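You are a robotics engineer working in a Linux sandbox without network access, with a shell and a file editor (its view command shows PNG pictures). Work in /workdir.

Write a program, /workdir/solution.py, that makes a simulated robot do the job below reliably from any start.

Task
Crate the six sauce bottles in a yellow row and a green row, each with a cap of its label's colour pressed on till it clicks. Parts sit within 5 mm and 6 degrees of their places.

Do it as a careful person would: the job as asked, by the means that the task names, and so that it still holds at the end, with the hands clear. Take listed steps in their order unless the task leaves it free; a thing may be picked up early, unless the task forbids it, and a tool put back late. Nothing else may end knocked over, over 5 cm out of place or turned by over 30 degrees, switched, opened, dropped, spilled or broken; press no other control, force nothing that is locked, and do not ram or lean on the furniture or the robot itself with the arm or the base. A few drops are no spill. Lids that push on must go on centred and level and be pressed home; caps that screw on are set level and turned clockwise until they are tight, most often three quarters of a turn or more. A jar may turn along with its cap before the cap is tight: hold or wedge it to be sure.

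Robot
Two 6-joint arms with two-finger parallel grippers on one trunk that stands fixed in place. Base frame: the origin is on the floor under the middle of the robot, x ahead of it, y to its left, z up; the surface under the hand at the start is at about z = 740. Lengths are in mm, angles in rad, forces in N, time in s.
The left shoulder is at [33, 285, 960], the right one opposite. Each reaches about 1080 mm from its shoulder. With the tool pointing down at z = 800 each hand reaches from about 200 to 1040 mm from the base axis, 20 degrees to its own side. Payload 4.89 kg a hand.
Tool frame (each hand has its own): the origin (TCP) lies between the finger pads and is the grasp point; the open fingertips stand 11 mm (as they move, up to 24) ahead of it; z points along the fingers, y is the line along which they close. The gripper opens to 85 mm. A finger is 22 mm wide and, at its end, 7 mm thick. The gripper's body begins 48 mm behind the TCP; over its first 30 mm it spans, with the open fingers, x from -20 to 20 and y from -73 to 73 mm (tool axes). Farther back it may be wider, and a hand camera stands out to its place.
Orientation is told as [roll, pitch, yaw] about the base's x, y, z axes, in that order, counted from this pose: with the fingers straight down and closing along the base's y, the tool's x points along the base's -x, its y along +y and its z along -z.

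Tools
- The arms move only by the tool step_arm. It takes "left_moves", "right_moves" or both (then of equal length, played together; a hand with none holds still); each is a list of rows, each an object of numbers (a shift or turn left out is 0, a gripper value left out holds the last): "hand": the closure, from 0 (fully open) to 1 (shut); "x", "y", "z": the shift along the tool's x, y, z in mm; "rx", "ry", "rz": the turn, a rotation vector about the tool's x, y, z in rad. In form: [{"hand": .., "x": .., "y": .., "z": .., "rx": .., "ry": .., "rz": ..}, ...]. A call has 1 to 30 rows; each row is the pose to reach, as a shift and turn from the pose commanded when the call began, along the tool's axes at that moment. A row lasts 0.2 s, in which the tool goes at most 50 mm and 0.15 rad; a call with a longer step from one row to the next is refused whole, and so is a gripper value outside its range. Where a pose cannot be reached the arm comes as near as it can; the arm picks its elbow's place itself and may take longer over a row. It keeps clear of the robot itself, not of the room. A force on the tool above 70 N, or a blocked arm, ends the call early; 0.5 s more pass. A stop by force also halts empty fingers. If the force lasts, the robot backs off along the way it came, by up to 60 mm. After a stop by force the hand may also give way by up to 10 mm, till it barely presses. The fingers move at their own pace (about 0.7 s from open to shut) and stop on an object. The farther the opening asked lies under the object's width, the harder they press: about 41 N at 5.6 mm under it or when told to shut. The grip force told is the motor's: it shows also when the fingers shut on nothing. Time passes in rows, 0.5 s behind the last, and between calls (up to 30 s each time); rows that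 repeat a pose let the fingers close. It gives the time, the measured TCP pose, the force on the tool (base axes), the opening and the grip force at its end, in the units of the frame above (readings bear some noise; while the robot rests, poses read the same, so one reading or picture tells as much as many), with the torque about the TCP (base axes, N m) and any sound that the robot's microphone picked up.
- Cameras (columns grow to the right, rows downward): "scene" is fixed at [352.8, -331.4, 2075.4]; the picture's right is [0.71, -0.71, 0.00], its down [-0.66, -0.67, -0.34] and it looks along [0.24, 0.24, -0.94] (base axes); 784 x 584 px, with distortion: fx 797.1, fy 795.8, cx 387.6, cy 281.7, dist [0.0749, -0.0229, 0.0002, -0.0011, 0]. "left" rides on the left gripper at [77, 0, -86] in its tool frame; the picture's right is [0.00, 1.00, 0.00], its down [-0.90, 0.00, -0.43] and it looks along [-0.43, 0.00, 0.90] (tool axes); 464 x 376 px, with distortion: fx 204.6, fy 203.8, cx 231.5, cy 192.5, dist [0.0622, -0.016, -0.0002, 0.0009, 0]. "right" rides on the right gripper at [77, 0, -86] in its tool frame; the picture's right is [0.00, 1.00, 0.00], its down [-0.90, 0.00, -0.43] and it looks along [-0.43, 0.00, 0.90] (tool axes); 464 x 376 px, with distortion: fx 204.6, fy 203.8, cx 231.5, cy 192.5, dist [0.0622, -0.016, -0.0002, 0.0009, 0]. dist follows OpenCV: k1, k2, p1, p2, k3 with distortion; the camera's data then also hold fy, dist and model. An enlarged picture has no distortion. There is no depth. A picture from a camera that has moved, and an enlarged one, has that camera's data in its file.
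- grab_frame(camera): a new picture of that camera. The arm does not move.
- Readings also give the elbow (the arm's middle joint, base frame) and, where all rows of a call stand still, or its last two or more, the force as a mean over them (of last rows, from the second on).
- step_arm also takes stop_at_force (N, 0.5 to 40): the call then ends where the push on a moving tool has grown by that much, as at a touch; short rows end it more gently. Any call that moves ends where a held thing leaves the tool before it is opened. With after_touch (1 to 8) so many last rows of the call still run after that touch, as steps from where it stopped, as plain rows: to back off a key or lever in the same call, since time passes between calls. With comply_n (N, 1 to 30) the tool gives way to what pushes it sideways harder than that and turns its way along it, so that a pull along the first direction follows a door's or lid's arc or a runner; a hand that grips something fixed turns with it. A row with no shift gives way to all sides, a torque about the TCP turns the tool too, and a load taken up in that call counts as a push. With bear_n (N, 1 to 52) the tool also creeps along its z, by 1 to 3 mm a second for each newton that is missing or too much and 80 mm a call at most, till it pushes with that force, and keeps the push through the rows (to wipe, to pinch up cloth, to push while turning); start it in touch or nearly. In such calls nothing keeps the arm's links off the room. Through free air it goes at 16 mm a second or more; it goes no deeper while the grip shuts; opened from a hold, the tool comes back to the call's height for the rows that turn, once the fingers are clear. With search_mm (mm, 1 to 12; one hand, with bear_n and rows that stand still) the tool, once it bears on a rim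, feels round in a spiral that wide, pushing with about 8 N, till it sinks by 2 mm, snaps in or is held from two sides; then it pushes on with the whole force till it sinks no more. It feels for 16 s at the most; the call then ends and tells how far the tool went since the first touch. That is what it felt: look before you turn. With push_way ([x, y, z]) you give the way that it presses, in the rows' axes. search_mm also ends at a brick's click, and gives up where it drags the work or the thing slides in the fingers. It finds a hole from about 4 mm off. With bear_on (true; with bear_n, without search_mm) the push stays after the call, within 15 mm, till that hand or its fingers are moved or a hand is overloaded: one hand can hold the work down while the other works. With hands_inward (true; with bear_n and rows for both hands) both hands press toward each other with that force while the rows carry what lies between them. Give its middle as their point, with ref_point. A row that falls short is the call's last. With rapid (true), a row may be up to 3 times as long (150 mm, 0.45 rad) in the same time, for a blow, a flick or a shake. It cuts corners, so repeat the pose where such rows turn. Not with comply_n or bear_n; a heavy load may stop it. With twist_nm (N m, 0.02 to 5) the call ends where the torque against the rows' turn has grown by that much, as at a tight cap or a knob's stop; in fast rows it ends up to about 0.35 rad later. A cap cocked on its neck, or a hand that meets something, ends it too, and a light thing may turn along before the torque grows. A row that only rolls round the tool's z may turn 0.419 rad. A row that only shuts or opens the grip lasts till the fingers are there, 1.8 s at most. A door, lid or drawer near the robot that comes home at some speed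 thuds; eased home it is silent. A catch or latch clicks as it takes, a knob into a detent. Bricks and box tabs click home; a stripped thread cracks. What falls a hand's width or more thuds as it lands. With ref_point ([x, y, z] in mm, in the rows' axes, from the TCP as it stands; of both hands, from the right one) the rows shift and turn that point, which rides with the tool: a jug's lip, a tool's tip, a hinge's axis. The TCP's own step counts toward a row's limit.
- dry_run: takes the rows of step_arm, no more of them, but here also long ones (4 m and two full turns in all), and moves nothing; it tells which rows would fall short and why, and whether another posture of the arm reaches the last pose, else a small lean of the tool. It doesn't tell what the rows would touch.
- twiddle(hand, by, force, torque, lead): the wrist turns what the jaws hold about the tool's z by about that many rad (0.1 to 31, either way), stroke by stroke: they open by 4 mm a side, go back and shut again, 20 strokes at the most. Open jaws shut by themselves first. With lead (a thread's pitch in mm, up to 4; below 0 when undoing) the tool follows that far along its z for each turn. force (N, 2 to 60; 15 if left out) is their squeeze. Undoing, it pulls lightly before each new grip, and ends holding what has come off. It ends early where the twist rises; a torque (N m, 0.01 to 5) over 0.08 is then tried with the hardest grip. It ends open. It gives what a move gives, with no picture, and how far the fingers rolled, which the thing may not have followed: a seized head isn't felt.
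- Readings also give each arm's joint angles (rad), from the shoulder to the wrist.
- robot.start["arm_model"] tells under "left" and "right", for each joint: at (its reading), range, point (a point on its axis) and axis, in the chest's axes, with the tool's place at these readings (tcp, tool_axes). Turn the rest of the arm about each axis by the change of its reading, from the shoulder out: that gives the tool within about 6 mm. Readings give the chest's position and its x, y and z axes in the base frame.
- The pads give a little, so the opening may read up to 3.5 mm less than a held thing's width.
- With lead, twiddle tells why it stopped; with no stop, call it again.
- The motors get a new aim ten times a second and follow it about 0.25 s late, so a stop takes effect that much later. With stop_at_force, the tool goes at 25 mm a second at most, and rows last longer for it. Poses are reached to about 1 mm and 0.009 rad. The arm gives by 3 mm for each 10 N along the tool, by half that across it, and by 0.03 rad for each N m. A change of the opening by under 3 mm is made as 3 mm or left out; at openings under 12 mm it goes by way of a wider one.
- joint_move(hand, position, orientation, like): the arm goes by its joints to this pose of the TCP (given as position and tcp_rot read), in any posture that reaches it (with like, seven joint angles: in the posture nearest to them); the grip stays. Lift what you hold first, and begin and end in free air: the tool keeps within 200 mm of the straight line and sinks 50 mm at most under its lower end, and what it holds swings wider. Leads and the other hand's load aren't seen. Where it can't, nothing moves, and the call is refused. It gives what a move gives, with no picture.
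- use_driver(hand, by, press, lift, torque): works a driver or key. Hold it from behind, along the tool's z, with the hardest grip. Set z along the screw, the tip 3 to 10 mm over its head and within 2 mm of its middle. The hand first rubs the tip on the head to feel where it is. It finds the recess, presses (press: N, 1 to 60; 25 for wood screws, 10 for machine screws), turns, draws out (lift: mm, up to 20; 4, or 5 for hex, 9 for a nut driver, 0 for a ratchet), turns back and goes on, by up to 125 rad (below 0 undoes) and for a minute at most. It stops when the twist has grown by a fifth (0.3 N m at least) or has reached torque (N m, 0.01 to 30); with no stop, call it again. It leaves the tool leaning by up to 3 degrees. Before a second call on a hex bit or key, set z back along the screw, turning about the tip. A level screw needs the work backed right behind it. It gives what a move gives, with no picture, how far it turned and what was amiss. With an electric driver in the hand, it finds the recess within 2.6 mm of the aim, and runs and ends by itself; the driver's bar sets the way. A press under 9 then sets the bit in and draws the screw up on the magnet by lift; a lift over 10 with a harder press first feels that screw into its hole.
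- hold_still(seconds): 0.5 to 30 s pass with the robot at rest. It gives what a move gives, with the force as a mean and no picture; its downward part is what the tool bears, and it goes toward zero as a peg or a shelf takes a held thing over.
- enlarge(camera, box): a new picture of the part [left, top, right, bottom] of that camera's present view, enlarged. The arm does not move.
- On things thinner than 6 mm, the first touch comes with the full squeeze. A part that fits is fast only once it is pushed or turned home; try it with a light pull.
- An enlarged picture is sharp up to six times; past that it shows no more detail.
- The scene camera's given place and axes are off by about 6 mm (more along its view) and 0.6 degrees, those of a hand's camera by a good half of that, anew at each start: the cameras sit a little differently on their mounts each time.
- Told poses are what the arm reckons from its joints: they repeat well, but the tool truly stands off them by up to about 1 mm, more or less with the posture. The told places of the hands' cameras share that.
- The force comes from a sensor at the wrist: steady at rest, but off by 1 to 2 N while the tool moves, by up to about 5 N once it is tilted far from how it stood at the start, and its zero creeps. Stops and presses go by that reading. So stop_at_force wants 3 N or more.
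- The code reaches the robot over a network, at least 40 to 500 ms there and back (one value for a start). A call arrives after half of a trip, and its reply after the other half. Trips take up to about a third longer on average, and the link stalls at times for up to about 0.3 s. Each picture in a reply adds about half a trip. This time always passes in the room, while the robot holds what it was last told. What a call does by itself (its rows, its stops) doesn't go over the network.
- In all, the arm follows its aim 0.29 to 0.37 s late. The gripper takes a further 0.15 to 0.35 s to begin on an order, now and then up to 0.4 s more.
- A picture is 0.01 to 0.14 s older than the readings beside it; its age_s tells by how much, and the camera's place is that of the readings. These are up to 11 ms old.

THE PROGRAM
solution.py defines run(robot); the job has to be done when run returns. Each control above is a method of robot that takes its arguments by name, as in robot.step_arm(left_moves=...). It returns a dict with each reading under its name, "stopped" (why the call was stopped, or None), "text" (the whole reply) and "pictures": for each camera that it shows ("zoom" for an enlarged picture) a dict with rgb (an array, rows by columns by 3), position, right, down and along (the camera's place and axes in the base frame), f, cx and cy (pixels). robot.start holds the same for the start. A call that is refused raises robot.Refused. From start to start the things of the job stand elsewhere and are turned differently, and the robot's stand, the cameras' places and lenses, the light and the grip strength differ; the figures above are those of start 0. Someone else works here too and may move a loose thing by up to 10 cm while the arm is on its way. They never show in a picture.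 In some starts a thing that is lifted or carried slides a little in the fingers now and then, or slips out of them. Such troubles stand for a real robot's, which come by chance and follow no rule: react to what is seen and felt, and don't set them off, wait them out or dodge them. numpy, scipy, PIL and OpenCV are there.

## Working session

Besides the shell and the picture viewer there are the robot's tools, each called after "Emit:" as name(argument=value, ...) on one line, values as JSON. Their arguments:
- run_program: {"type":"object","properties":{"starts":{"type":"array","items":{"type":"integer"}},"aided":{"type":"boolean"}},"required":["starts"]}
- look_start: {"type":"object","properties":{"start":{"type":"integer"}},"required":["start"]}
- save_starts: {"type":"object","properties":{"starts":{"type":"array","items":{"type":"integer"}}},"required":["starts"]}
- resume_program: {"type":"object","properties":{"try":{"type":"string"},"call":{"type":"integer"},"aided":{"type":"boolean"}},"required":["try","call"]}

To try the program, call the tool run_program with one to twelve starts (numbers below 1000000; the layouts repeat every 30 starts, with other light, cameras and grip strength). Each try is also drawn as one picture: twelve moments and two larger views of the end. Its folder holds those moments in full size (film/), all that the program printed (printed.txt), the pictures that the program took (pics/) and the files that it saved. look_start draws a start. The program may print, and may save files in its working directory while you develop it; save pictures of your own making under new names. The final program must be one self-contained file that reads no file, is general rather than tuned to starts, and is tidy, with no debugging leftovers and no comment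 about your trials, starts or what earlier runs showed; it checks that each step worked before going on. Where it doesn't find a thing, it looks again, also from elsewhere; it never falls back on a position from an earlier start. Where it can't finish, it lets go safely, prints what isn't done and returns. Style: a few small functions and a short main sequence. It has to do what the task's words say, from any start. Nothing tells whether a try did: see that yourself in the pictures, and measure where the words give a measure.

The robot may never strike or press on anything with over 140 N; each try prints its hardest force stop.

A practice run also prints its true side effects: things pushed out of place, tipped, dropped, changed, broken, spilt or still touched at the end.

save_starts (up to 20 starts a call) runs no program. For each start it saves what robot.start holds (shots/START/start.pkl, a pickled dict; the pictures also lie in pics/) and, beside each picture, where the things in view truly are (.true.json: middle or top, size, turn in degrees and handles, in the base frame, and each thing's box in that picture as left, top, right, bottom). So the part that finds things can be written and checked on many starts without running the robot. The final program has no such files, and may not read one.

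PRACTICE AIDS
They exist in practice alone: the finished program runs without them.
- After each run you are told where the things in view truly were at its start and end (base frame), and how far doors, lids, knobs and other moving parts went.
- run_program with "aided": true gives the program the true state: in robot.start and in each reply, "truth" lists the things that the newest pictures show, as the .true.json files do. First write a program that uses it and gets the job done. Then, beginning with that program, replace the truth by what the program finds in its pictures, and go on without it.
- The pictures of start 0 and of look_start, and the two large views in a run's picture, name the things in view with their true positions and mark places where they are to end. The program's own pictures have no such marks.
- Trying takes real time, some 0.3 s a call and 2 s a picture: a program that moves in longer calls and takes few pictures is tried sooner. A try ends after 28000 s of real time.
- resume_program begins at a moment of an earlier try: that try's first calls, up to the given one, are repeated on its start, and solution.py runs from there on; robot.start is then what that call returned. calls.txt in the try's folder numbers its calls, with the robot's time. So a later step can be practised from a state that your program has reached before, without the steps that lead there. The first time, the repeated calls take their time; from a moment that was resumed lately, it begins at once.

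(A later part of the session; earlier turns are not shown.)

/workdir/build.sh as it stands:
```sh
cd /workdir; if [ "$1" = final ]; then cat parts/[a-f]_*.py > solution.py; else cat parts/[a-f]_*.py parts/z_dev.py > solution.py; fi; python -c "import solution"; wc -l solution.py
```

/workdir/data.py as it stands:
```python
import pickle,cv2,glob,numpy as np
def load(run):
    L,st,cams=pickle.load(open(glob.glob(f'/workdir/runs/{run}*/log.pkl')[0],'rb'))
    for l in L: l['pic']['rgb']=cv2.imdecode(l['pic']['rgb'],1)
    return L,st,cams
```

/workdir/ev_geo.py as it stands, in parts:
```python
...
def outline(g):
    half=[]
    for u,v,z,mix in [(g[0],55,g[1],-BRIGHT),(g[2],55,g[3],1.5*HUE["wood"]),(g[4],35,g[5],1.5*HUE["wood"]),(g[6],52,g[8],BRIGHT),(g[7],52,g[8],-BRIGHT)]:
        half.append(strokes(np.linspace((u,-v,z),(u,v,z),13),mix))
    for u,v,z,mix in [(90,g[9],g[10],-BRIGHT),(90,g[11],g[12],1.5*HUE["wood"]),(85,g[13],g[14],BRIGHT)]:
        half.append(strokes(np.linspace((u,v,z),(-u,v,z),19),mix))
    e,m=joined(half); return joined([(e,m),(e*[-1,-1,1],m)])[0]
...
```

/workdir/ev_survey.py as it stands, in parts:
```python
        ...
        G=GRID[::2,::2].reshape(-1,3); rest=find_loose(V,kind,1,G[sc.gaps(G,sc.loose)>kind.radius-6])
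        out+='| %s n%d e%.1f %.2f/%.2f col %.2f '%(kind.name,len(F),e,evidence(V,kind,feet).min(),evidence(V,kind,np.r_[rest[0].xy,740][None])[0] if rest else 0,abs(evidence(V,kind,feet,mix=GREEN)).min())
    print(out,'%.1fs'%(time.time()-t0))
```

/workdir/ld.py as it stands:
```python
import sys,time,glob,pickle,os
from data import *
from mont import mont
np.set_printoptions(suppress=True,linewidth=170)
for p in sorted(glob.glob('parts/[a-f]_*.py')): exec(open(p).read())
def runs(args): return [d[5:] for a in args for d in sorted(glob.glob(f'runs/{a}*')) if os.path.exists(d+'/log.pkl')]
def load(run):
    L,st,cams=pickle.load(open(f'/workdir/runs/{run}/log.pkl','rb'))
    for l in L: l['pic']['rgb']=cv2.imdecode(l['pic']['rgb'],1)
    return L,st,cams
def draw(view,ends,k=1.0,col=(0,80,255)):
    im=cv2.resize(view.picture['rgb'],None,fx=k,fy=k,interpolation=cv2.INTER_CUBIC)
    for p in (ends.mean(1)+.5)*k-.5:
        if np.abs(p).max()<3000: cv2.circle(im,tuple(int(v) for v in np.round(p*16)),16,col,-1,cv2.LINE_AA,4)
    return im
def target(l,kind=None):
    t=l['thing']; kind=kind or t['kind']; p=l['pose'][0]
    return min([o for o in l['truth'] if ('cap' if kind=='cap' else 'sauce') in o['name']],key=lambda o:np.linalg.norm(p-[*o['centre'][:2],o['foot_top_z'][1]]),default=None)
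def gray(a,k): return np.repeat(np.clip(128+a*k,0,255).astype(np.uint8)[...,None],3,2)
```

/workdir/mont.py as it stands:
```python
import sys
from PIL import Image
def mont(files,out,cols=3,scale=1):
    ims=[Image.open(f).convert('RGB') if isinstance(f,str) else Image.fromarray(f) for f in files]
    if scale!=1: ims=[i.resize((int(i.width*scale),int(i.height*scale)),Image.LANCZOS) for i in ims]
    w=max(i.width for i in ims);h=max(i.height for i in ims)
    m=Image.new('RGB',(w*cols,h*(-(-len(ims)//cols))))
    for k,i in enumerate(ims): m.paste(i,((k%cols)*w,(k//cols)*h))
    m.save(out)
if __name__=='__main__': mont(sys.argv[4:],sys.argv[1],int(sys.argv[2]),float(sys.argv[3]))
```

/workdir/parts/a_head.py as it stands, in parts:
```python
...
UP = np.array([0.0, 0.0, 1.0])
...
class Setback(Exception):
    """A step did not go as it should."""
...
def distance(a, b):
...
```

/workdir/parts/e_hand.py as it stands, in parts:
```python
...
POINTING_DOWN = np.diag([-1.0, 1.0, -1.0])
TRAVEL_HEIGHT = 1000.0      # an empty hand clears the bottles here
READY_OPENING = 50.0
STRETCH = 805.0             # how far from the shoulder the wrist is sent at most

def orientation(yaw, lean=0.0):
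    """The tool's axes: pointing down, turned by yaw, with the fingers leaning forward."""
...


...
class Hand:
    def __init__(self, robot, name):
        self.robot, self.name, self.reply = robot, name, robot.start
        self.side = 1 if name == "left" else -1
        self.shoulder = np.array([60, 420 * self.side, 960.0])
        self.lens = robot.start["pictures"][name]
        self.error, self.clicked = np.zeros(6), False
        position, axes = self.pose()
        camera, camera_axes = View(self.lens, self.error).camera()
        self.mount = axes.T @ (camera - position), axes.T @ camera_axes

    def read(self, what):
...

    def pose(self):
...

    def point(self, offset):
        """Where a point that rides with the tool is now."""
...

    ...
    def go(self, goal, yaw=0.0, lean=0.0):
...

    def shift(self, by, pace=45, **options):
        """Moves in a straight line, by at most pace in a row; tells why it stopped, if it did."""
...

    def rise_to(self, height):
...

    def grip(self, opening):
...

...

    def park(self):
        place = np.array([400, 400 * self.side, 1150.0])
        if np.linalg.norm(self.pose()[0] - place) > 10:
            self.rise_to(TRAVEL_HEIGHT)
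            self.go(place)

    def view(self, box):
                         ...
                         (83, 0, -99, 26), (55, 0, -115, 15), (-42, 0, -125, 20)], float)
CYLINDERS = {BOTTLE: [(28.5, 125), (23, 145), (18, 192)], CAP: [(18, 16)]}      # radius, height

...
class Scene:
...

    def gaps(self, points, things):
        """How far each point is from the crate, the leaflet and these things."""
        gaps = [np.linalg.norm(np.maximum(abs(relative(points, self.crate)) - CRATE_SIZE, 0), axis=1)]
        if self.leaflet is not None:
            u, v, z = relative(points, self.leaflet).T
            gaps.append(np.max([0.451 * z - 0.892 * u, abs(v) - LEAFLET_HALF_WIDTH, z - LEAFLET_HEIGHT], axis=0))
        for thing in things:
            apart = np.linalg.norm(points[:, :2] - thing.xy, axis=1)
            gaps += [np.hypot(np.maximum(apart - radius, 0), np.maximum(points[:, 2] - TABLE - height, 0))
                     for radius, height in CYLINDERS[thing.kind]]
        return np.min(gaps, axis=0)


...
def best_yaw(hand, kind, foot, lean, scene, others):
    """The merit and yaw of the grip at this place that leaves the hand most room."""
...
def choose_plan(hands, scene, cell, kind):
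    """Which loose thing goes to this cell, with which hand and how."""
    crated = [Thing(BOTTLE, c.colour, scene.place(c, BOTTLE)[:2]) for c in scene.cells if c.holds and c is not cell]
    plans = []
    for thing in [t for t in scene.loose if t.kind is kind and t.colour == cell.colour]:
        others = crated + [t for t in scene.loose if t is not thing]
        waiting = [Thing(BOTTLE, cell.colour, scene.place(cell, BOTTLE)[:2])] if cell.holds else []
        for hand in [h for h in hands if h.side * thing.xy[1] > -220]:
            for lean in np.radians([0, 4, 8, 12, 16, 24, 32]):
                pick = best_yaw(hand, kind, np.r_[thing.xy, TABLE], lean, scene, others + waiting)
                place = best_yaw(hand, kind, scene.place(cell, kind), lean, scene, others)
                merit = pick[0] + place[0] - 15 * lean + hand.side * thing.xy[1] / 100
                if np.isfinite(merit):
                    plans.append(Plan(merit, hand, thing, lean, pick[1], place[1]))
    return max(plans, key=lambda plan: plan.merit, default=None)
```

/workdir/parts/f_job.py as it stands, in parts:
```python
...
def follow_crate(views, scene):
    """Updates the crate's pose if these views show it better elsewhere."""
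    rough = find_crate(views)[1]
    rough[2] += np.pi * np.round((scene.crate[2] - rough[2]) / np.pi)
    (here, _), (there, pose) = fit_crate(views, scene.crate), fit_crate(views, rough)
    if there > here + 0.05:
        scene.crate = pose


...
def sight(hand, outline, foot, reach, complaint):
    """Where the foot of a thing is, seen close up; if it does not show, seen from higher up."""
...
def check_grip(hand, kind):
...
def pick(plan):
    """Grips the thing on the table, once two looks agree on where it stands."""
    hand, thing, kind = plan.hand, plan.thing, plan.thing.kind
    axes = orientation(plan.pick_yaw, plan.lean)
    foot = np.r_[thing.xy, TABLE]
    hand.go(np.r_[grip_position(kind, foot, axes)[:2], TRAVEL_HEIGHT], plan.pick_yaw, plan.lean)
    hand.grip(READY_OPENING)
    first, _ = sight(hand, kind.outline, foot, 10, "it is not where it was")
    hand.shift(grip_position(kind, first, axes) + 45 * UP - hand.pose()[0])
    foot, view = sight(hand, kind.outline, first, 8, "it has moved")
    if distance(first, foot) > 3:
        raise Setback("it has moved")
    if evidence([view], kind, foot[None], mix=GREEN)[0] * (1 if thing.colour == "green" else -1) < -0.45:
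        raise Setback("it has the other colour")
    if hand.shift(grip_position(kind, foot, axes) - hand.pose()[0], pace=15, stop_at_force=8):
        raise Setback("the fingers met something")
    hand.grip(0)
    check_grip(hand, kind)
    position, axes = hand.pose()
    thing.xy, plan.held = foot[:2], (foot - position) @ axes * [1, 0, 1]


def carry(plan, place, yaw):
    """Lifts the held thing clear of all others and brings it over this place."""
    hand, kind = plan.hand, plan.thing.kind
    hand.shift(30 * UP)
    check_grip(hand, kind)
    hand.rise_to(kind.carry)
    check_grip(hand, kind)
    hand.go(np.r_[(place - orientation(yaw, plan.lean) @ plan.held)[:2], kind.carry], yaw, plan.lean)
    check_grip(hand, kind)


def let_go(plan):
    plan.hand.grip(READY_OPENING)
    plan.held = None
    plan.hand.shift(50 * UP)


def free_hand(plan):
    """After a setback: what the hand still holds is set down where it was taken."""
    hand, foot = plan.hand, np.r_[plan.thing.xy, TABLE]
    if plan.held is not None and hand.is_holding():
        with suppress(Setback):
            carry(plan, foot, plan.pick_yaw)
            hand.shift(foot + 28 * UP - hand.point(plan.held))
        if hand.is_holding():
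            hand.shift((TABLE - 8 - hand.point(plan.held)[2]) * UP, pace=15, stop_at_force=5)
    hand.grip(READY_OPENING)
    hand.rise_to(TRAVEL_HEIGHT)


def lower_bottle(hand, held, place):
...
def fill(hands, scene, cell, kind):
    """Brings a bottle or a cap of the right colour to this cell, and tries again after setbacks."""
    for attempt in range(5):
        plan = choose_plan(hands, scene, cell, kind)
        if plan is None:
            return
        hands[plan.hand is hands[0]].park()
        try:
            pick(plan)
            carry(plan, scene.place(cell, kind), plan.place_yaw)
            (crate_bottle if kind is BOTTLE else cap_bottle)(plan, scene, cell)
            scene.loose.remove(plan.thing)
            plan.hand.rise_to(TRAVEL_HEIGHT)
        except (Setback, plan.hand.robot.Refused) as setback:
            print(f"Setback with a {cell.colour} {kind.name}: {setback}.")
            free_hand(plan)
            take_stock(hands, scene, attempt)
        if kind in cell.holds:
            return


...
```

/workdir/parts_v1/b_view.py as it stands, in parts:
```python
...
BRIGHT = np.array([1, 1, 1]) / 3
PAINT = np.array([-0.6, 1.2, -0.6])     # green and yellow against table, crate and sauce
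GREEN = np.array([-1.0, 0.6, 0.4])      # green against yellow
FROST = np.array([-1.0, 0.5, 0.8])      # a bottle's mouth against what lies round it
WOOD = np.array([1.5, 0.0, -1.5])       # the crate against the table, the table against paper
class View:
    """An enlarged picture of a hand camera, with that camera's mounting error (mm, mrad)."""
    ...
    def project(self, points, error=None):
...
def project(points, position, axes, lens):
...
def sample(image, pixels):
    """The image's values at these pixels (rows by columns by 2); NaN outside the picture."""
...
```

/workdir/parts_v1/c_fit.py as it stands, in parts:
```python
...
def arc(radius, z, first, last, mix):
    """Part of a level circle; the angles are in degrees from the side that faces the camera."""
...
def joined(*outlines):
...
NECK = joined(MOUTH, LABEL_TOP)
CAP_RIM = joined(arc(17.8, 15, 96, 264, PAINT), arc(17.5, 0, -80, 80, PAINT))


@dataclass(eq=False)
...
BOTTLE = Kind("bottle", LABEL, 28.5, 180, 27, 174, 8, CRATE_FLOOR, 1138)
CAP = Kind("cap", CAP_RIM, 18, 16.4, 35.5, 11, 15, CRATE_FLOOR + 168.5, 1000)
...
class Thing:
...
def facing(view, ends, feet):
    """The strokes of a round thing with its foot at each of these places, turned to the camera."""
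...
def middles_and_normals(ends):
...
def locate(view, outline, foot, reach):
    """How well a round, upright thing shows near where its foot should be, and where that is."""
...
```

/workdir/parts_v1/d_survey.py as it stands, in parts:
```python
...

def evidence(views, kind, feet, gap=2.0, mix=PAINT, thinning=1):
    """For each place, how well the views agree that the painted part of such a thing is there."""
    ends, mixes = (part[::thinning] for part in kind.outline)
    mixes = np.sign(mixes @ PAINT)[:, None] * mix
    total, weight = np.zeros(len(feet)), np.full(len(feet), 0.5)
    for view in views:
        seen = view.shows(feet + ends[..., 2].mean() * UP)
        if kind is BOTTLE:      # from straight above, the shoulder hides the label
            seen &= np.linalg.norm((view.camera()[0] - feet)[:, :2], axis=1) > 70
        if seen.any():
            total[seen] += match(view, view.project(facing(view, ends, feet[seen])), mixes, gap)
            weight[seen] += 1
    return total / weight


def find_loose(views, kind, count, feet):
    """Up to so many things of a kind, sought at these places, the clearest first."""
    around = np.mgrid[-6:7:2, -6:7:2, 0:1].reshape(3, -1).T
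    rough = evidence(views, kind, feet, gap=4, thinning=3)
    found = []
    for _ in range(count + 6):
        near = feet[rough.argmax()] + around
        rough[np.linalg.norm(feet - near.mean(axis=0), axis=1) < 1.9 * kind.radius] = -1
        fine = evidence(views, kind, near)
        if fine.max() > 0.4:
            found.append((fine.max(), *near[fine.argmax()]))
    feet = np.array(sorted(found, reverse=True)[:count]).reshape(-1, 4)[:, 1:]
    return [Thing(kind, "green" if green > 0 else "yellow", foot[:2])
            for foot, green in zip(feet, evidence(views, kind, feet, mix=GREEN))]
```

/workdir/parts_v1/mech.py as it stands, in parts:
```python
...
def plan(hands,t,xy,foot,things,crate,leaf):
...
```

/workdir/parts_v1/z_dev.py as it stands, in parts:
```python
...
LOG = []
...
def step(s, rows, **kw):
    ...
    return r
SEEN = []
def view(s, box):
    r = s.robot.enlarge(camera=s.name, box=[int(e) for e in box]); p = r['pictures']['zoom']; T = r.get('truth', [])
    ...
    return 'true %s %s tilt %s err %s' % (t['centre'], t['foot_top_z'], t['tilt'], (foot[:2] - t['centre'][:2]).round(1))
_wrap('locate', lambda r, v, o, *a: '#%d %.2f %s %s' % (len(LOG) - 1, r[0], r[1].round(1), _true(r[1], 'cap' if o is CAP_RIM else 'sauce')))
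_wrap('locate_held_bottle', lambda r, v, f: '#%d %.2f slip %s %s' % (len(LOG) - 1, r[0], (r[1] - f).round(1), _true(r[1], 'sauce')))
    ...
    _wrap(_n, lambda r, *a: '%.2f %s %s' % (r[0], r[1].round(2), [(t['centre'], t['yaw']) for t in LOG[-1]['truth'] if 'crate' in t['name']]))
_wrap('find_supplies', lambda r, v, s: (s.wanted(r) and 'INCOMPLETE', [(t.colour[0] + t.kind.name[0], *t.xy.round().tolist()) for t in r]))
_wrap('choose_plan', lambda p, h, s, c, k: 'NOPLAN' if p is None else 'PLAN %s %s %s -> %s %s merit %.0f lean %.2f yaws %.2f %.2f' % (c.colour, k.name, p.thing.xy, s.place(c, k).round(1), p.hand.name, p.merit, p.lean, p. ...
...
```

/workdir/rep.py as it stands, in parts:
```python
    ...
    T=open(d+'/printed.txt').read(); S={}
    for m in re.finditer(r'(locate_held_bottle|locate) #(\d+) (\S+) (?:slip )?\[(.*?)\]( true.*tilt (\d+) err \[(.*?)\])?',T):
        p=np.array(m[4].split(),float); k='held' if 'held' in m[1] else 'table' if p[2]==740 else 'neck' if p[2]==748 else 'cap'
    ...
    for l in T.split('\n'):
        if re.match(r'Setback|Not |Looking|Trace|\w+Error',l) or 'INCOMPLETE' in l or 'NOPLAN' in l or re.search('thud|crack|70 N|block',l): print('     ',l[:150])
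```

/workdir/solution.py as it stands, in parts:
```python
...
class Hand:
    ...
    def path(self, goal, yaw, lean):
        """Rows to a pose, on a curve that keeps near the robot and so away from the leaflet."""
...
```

View /tmp/col.png

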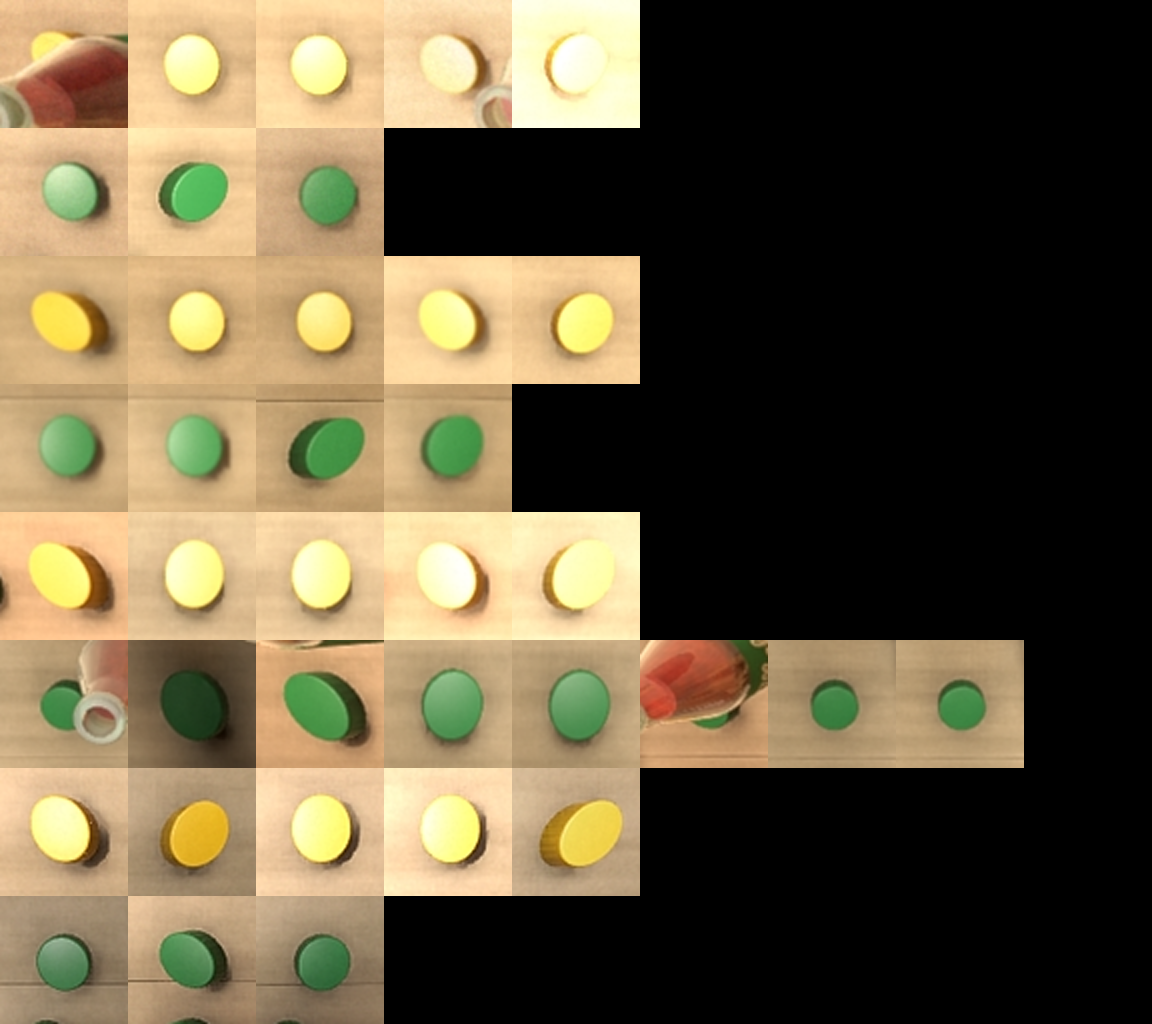

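```bash
cd /workdir && cat > ev_col2.py <<'EOF'
exec(open('ld.py').read())
import warnings; warnings.simplefilter('ignore')
def greenness(views, kind, foot, d=3):
    ends, mixes = kind.outline; vals=[]
    for view in views:
        if evidence([view],kind,foot[None])[0]>0.3:
            middles, normals = middles_and_normals(view.project(facing(view, ends, foot)))
            vals.append(sample(view.log, (middles + d*np.sign(mixes @ PAINT)[:, None] * normals)[None]) @ [-1, 1, 0])
    return np.nanmedian(vals), len(vals)
R={}
for run in runs(['010','011','012']):
    L,st,c=load(run); S=[l for l in L if "survey" in l["tag"]][:16]
    err={l['hand']:l['error'] for l in L}
    V=[View(l['pic'],err[l['hand']]) for l in S]
    T=list({(t['name'],tuple(t['centre'])):t for l in S for t in l['truth']}.values())
    for t in T:
        kind=CAP if 'cap' in t['name'] else BOTTLE if 'sauce' in t['name'] else None
        if kind:
            g,n=greenness(V,kind,np.array([*t['centre'][:2],740.])); R.setdefault(('survey',kind.name,t['name'][0]),[]).append((g,n,run))
    for l in L:
        if l['tag']==['sight','pick'] and l['pose'][0][2]<990:
            p=l['pose'][0]; kind=CAP if p[2]<900 else BOTTLE
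            TT=[t for t in l['truth'] if ('cap' if kind is CAP else 'sauce') in t['name'] and distance(t['centre'],p)<15]
            if TT:
                v=View(l['pic'],l['error']); s,f=locate(v,kind.outline,np.array([*TT[0]['centre'][:2],740.]),5)
                g,n=greenness([v],kind,f); R.setdefault(('close',kind.name,TT[0]['name'][0]),[]).append((g,n,run))
for k,v in sorted(R.items()):
    g=np.array([x[0] for x in v]); print(k,len(v),np.isnan(g).sum(),np.nanpercentile(g,[0,2,50,98,100]).round(2),'min views',min(x[1] for x in v))
EOF
python ev_col2.py
```

```text
('close', 'bottle', 'g') 68 0 [0.09 0.14 0.29 0.4  0.41] min views 1
('close', 'bottle', 'y') 66 0 [-0.4  -0.4  -0.31 -0.26 -0.26] min views 1
('close', 'cap', 'g') 67 0 [0.04 0.08 0.33 0.57 0.58] min views 1
('close', 'cap', 'y') 75 0 [-0.47 -0.45 -0.33 -0.25 -0.24] min views 1
('survey', 'bottle', 'g') 69 0 [0.06 0.07 0.3  0.47 0.49] min views 1
('survey', 'bottle', 'y') 69 0 [-0.38 -0.37 -0.31 -0.25 -0.24] min views 1
('survey', 'cap', 'g') 69 0 [0.24 0.26 0.43 0.6  0.63] min views 2
('survey', 'cap', 'y') 69 0 [-0.41 -0.31 -0.23 -0.03 -0.01] min views 2
```

```bash
cd /workdir && python - <<'EOF'
s=open('ev_col2.py').read()
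s=s.replace("return np.nanmedian(vals), len(vals)","return np.nanpercentile(vals,[50,65,80,90]), len(vals)").replace("d=3","d=4")
s=s.replace("np.nanpercentile(g,[0,2,50,98,100]).round(2)","g.min(0).round(2) if k[2]=='g' else g.max(0).round(2)")
open('ev_col2.py','w').write(s)
EOF
python ev_col2.py
```

```text
('close', 'bottle', 'g') 68 0 [0.11 0.17 0.27 0.3 ] min views 1
('close', 'bottle', 'y') 66 0 [-0.26 -0.24 -0.21 -0.15] min views 1
('close', 'cap', 'g') 67 0 [0.07 0.13 0.23 0.26] min views 1
('close', 'cap', 'y') 75 0 [-0.25 -0.12 -0.01  0.  ] min views 1
('survey', 'bottle', 'g') 69 0 [0.06 0.16 0.29 0.35] min views 1
('survey', 'bottle', 'y') 69 0 [-0.24 -0.21 -0.16 -0.14] min views 1
('survey', 'cap', 'g') 69 0 [0.25 0.28 0.4  0.55] min views 2
('survey', 'cap', 'y') 69 0 [-0. -0.  0.  0.] min views 2
```

```bash
cd /workdir && cat > ev_flip.py <<'EOF'
exec(open('ld.py').read())
L,st,c=load('012_start26')
ims=[L[i]['pic']['rgb'] for i in (106,107,111,112,116,117)]
print([i.shape for i in ims])
mont([cv2.resize(i,(400,int(400*i.shape[0]/i.shape[1]))) for i in ims],'/tmp/flip.png',3)
print([t for t in L[117]['truth'] if 'cap' in t['name']])
print(st.keys()); print(st['arm_model'])
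EOF
python ev_flip.py
```

```text
[(380, 464, 3), (380, 464, 3), (380, 464, 3), (380, 464, 3), (380, 464, 3), (380, 464, 3)]
[{'name': 'yellow bottle cap', 'centre': [597.0, 17.0, 923.0], 'size': [36.0, 36.0, 16.0], 'yaw': -75.0, 'tilt': 0, 'foot_top_z': [915.0, 932.0]}, {'name': 'yellow bottle cap', 'centre': [598.0, -49.0, 923.0], 'size': [36.0, 36.0, 16.0], 'yaw': -123.0, 'tilt': 0, 'foot_top_z': [915.0, 932.0]}, {'name': 'yellow bottle cap', 'centre': [507.0, -19.0, 748.0], 'size': [36.0, 36.0, 16.0], 'yaw': -40.0, 'tilt': 180, 'foot_top_z': [740.0, 757.0]}, {'name': 'green bottle cap', 'centre': [663.0, -117.0, 923.0], 'size': [36.0, 36.0, 16.0], 'yaw': 53.0, 'tilt': 0, 'foot_top_z': [915.0, 932.0]}, {'name': 'green bottle cap', 'centre': [662.0, 16.0, 923.0], 'size': [36.0, 36.0, 16.0], 'yaw': -49.0, 'tilt': 0, 'foot_top_z': [915.0, 932.0]}, {'name': 'green bottle cap', 'centre': [663.0, -49.0, 923.0], 'size': [36.0, 36.0, 16.0], 'yaw': -1.0, 'tilt': 0, 'foot_top_z': [915.0, 932.0]}]
dict_keys(['stopped', 'text', 'time_s', 'left_position', 'left_tcp_rot', 'left_ft_force', 'left_moment', 'left_opening', 'left_finger_force', 'left_joint angles', 'left_elbow', 'right_position', 'right_tcp_rot', 'right_ft_force', 'right_moment', 'right_opening', 'right_finger_force', 'right_joint angles', 'right_elbow', 'chest position', 'chest axes', 'truth', 'arm_model'])
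{'left': {'at': [0.10123, -0.02601, 0.0, 1.90136, 1.87483, 1.57202, 0.10245], 'range': [[-2.96706, 2.96706], [-1.65806, 1.95477], [0.0, 0.0], [0.03491, 2.86234], [-1.15192, 4.76475], [-2.96706, 2.96706], [-3.05433, 3.05433]], 'point': [[60.0, 420.0, 0.0], [46.1, 282.7, 0.0], [46.1, 282.7, 0.0], [48.3, 414.2, 424.9], [420.4, 376.4, 307.3], [407.5, 250.0, 307.3], [507.0, 240.0, 207.3]], 'axis': [[0.0, 0.0, -1.0], [0.101, 0.9949, 0.0], [0.0, 0.0, 0.0], [0.101, 0.9949, 0.0], [-0.101, -0.9949, 0.0], [0.9949, -0.101, -0.0004], [0.0003, -0.0013, 1.0]], 'slides': [False, False, False, False, False, False, False], 'tcp': [506.9, 240.2, 65.2], 'tool_axes': [[-1.0, -0.0012, 0.0003], [-0.0012, 1.0, 0.0013], [-0.0003, 0.0013, -1.0]]}, 'right': {'at': [0.12252, 0.19652, 0.0, 1.62316, 1.82177, 1.57115, 0.12113], 'range': [[-2.96706, 2.96706], [-1.65806, 1.95477], [0.0, 0.0], [0.03491, 2.86234], [-1.15192, 4.76475], [-2.96706, 2.96706], [-3.05433, 3.05433]], 'point': [[60.0, -420.0, 0.0], [43.1, -283.0, 0.0], [43.1, -283.0, 0.0], [141.5, -402.9, 416.8], [518.6, -356.5, 320.2], [503.1, -230.5, 320.2], [602.6, -218.2, 220.5]], 'axis': [[0.0, 0.0, 1.0], [-0.1221, 0.9925, 0.0], [0.0, 0.0, 0.0], [-0.1221, 0.9925, 0.0], [0.1221, -0.9925, 0.0], [-0.9925, -0.1221, -0.0021], [0.0021, -0.0001, -1.0]], 'slides': [False, False, False, False, False, False, False], 'tcp': [602.9, -218.3, 78.4], 'tool_axes': [[-1.0, -0.0014, -0.0021], [-0.0014, 1.0, -0.0001], [0.0021, -0.0001, -1.0]]}}
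```

View /tmp/flip.png

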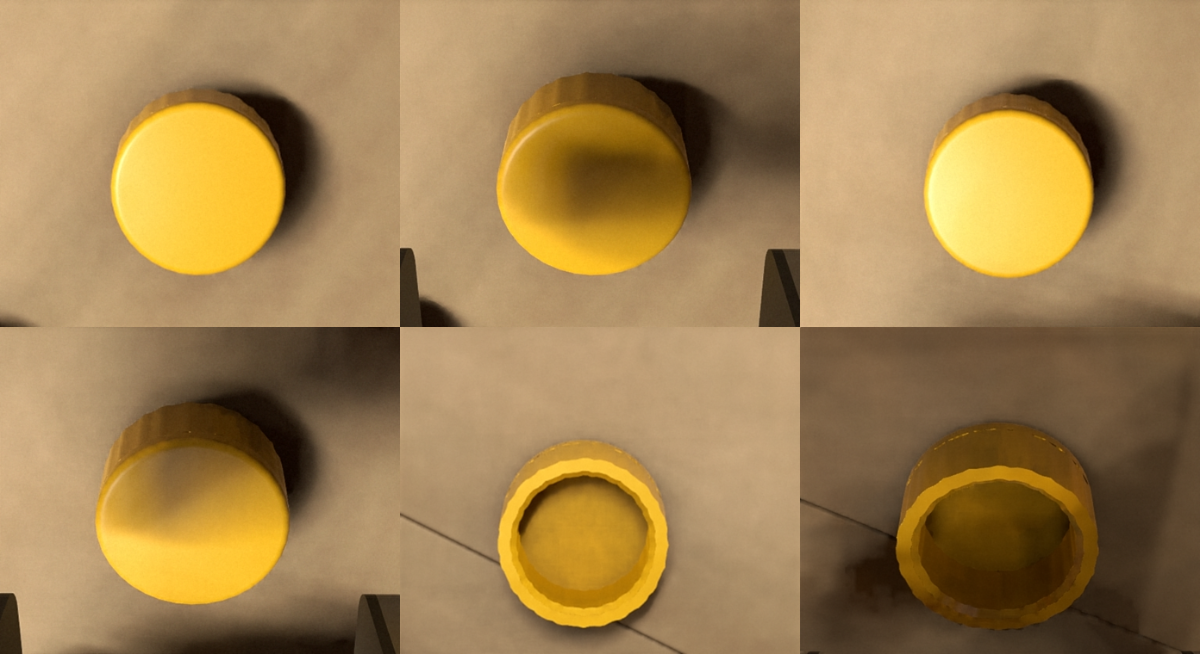

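```bash
cd /workdir && python - <<'EOF'
def sub(path, old, new):
    s=open(path).read(); assert s.count(old)==1,(path,old,s.count(old)); open(path,'w').write(s.replace(old,new))
B,C,D,E,F=['parts/'+n+'.py' for n in('b_view','c_fit','d_survey','e_hand','f_job')]
sub(B,'GREEN = np.array([-1.0, 0.6, 0.4])      # green against yellow\n','')
sub(C,'''CAP_RIM = joined(arc(17.8, 15, 96, 264, PAINT), arc(17.5, 0, -80, 80, PAINT))
''','''CAP_RIM = joined(arc(17.8, 15, 96, 264, PAINT), arc(17.5, 0, -80, 80, PAINT))
CAP_HOLLOW = arc(14.3, 16.4, 0, 360, -BRIGHT)      # shows only on a cap that lies on its top
''')
sub(D,'''def evidence(views, kind, feet, gap=2.0, mix=PAINT, thinning=1):''','''def evidence(views, kind, feet, gap=2.0, thinning=1):''')
sub(D,'''    mixes = np.sign(mixes @ PAINT)[:, None] * mix
''','')
sub(D,'''def find_loose(''','''def colour_of(views, kind, foot):
    """The colour just inside a thing's outline. Yellow, even in glare, has no more green than red."""
    ends, mixes = kind.outline
    paint = []
    for view in views:
        if evidence([view], kind, foot[None])[0] > 0.25:
            middles, normals = middles_and_normals(view.project(facing(view, ends, foot)))
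            paint.append(sample(view.log, (middles + 4 * np.sign(mixes @ PAINT)[:, None] * normals)[None]))
    if paint:
        return "green" if np.nanpercentile(np.array(paint) @ [-1, 1, 0], 80) > 0.11 else "yellow"


def find_loose(''')
sub(D,'''    return [Thing(kind, "green" if green > 0 else "yellow", foot[:2])
            for foot, green in zip(feet, evidence(views, kind, feet, mix=GREEN))]
''','''    return [Thing(kind, colour_of(views, kind, foot), foot[:2]) for foot in feet]
''')
sub(F,'''    if evidence([view], kind, foot[None], mix=GREEN)[0] * (1 if thing.colour == "green" else -1) < -0.45:
''','''    if colour_of([view], kind, foot) not in (thing.colour, None):
''')
sub(F,'if there > here + 0.05:','if there > here + 0.1:')
sub(E,'''    def park(self):
        place = np.array([400, 400 * self.side, 1150.0])
        if np.linalg.norm(self.pose()[0] - place) > 10:
            self.rise_to(TRAVEL_HEIGHT)
            self.go(place)
''','''    def swing_to(self, position, axes):
        """Goes by the joints to a pose far round from the present one."""
        angles = Rotation.from_matrix(axes @ POINTING_DOWN).as_euler("xyz")
        self.reply = self.robot.joint_move(hand=self.name, position=position.tolist(), orientation=angles.tolist(),
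                                           like=self.read("joint angles").tolist())

    def park(self):
        if np.linalg.norm(self.pose()[0] - self.home) > 10:
            self.rise_to(TRAVEL_HEIGHT)
            self.go(self.home)
''')
sub(E,'''        self.shoulder = np.array([60, 420 * self.side, 960.0])
''','''        self.shoulder = np.array([60, 420 * self.side, 960.0])
        self.home = np.array([400, 400 * self.side, 1150.0])
''')
sub(E,'''CYLINDERS = {''','''LEANS = np.radians([0, 4, 8, 12, 16, 24, 32])
CYLINDERS = {''')
sub(E,'for lean in np.radians([0, 4, 8, 12, 16, 24, 32]):','for lean in LEANS:')
sub(E,'''    def gaps(self, points, things):''','''    def crated(self, but):
        """The bottles that stand in the crate, but for one cell's."""
        return [Thing(BOTTLE, cell.colour, self.place(cell, BOTTLE)[:2])
                for cell in self.cells if cell.holds and cell is not but]

    def gaps(self, points, things):''')
sub(E,'''    crated = [Thing(BOTTLE, c.colour, scene.place(c, BOTTLE)[:2]) for c in scene.cells if c.holds and c is not cell]
''','')
sub(E,'''        others = crated + [t for t in scene.loose if t is not thing]
        waiting = [Thing(BOTTLE, cell.colour, scene.place(cell, BOTTLE)[:2])] if cell.holds else []
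''','''        others = [t for t in scene.loose if t is not thing]
''')
sub(E,'scene, others + waiting)','scene, others + scene.crated())')
sub(E,'place = best_yaw(hand, kind, scene.place(cell, kind), lean, scene, others)','place = best_yaw(hand, kind, scene.place(cell, kind), lean, scene, others + scene.crated(but=cell))')
sub(E,'def crated(self, but):','def crated(self, but=None):')
sub(F,'''    """Grips the thing on the table, once two looks agree on where it stands."""''','''    """Grips the thing on the table, once two looks agree on its place; tells if it lay on its top."""''')
sub(F,'''    first, _ = sight(hand, kind.outline, foot, 10, "it is not where it was")
''','''    first, view = sight(hand, kind.outline, foot, 10, "it is not where it was")
    upturned = kind is CAP and locate(view, CAP_HOLLOW, first, 2)[0] > 0.55
''')
sub(F,'''(foot - position) @ axes * [1, 0, 1]

''','''(foot - position) @ axes * [1, 0, 1]
    return upturned


def turn_over(plan, taker, scene, cell):
    """Holds an upturned cap up to the other hand, which takes it from its top and takes over the plan."""
    giver, place = plan.hand, scene.place(cell, CAP)
    obstacles = scene.loose + scene.crated(but=cell)
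    lean = max(LEANS, key=lambda lean: best_yaw(taker, CAP, place, lean, scene, obstacles)[0] - 15 * lean)
    offered = Rotation.from_euler("x", -giver.side * np.radians(135)).as_matrix()
    outward, facing_giver = -offered @ UP, giver.side * np.pi / 2
    giver.park()
    try:
        giver.swing_to(HANDOVER, offered @ orientation(0, plan.lean))
        check_grip(giver, CAP)
        foot = giver.point(plan.held) - CAP.height * outward
        goal = foot + CAP.grip_height * outward - CAP.grip_ahead * orientation(facing_giver, np.pi / 4 + lean)[:, 2]
        taker.go(goal + 70 * outward, facing_giver, np.pi / 4 + lean)
        taker.grip(READY_OPENING)
        if taker.shift(goal - taker.pose()[0], pace=15, stop_at_force=8):
            raise Setback("the fingers met something")
        taker.grip(0)
        check_grip(taker, CAP)
        giver.grip(READY_OPENING)
        position, axes = taker.pose()
        plan.hand, plan.lean, plan.held = taker, lean, (foot - position) @ axes * [1, 0, 1]
        plan.place_yaw = best_yaw(taker, CAP, place, lean, scene, obstacles)[1]
    finally:
        taker.shift(70 * outward)
        taker.park()
        giver.swing_to(giver.home, orientation(0))

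''')
sub(E,'STRETCH = 805.0 ','HANDOVER = np.array([480, 0, 1270.0])\nSTRETCH = 805.0 ')
sub(F,'''        hands[plan.hand is hands[0]].park()
        try:
            pick(plan)
''','''        other = hands[plan.hand is hands[0]]
        other.park()
        try:
            if pick(plan):
                turn_over(plan, other, scene, cell)
''')
Z='parts/z_dev.py'
sub(Z,"'cap' if o is CAP_RIM else","'cap' if o is CAP_RIM or o is CAP_HOLLOW else")
sub(Z,"'#%d %.2f %s %s' % (len(LOG) - 1, r[0],","'HOLLOW ' * (o is CAP_HOLLOW) + '#%d %.2f %s %s' % (len(LOG) - 1, r[0],")
sub(Z,"t.colour[0] +","str(t.colour)[0] +")
sub(Z,"SEEN = []\n","""_swing = Hand.swing_to
def swing(s, p, a):
    _swing(s, p, a); print('    swing', s.name[0], s.reply['time_s'], s.read('position'), s.read('tcp_rot'), s.read('joint angles'), 'o', s.read('opening'), s.reply['stopped'])
Hand.swing_to = swing
""")
EOF
sh build.sh; sed -i 's/abs(evidence(V,kind,feet,mix=GREEN)).min()/0/; s/col %.2f/%d/' ev_survey.py
cat > ev_hollow.py <<'EOF'
exec(open('ld.py').read())
R={}
for run in runs(sys.argv[1:]):
    L,st,c=load(run)
    for l in L:
        if l['tag']==['sight','pick'] :
            p=l['pose'][0]; v=View(l['pic'],l['error']); h,w=v.log.shape[:2]
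            TT=[t for t in l['truth'] if 'cap' in t['name'] and distance(t['centre'],p)<15 and t['centre'][2]<760]
            if TT:
                s,f=locate(v,CAP.outline,np.array([*TT[0]['centre'][:2],740.]),5)
                R.setdefault(('high' if p[2]>950 else 'low',TT[0]['tilt']>90,TT[0]['name'][0]),[]).append(locate(v,CAP_HOLLOW,f,2)[0])
for k,v in sorted(R.items()): print(k,len(v),np.percentile(v,[0,5,50,95,100]).round(2))
EOF
python ev_hollow.py 010 011 012; python ev_survey.py 010 011 012 | awk '{print $1,$0~/True/}' | grep -c " 1"
```

```text
973 solution.py
('high', False, 'g') 70 [-0.15 -0.04  0.16  0.27  0.34]
('high', False, 'y') 65 [-0.11 -0.04  0.12  0.22  0.26]
('high', True, 'y') 10 [0.92 0.92 0.94 0.95 0.96]
('low', False, 'g') 67 [-0.06  0.06  0.34  0.46  0.54]
('low', False, 'y') 65 [-0.18  0.03  0.32  0.46  0.51]
('low', True, 'y') 10 [0.72 0.74 0.77 0.81 0.81]
23
```

```bash
cd /workdir && sed -i 's/locate(view, CAP_HOLLOW, first, 2)\[0\] > 0.55/locate(view, CAP_HOLLOW, first, 2)[0] > 0.6/' parts/f_job.py && cat > parts/y_drop.py <<'EOF'


# ======== development: let go of caps on the way, to practise the recovery
_carry = carry
DROPS = [0, 0]
RNG = np.random.default_rng()
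def carry(plan, place, yaw):
    hand = plan.hand
    if plan.thing.kind is CAP and place[2] > 800:
        DROPS[0] += 1
        if DROPS[0] % 2 == 1 and DROPS[1] < 4 and hand.pose()[0][2] < 900:
            DROPS[1] += 1
            hand.rise_to(CAP.carry)
            rows = hand.path(np.r_[place[:2], CAP.carry], yaw, plan.lean)
            k = int(RNG.integers(0, max(1, len(rows) - 4)))
            for r in rows[k:]: r['hand'] = 0.45
            hand.step(rows)
            print('DROP at row', k, 'of', len(rows))
            raise Setback('test drop')
    _carry(plan, place, yaw)
EOF
cat parts/[a-f]_*.py parts/y_drop.py parts/z_dev.py > solution.py; python -c "import solution"; sed -i "s/r'Setback|Not /r'DROP|Setback|Not /; s/or 'NOPLAN' in l/or 'NOPLAN' in l or 'swing' in l/; s/(locate_held_bottle|locate) #/(locate_held_bottle|locate) #/" rep.py
```

```text
(no output)
```

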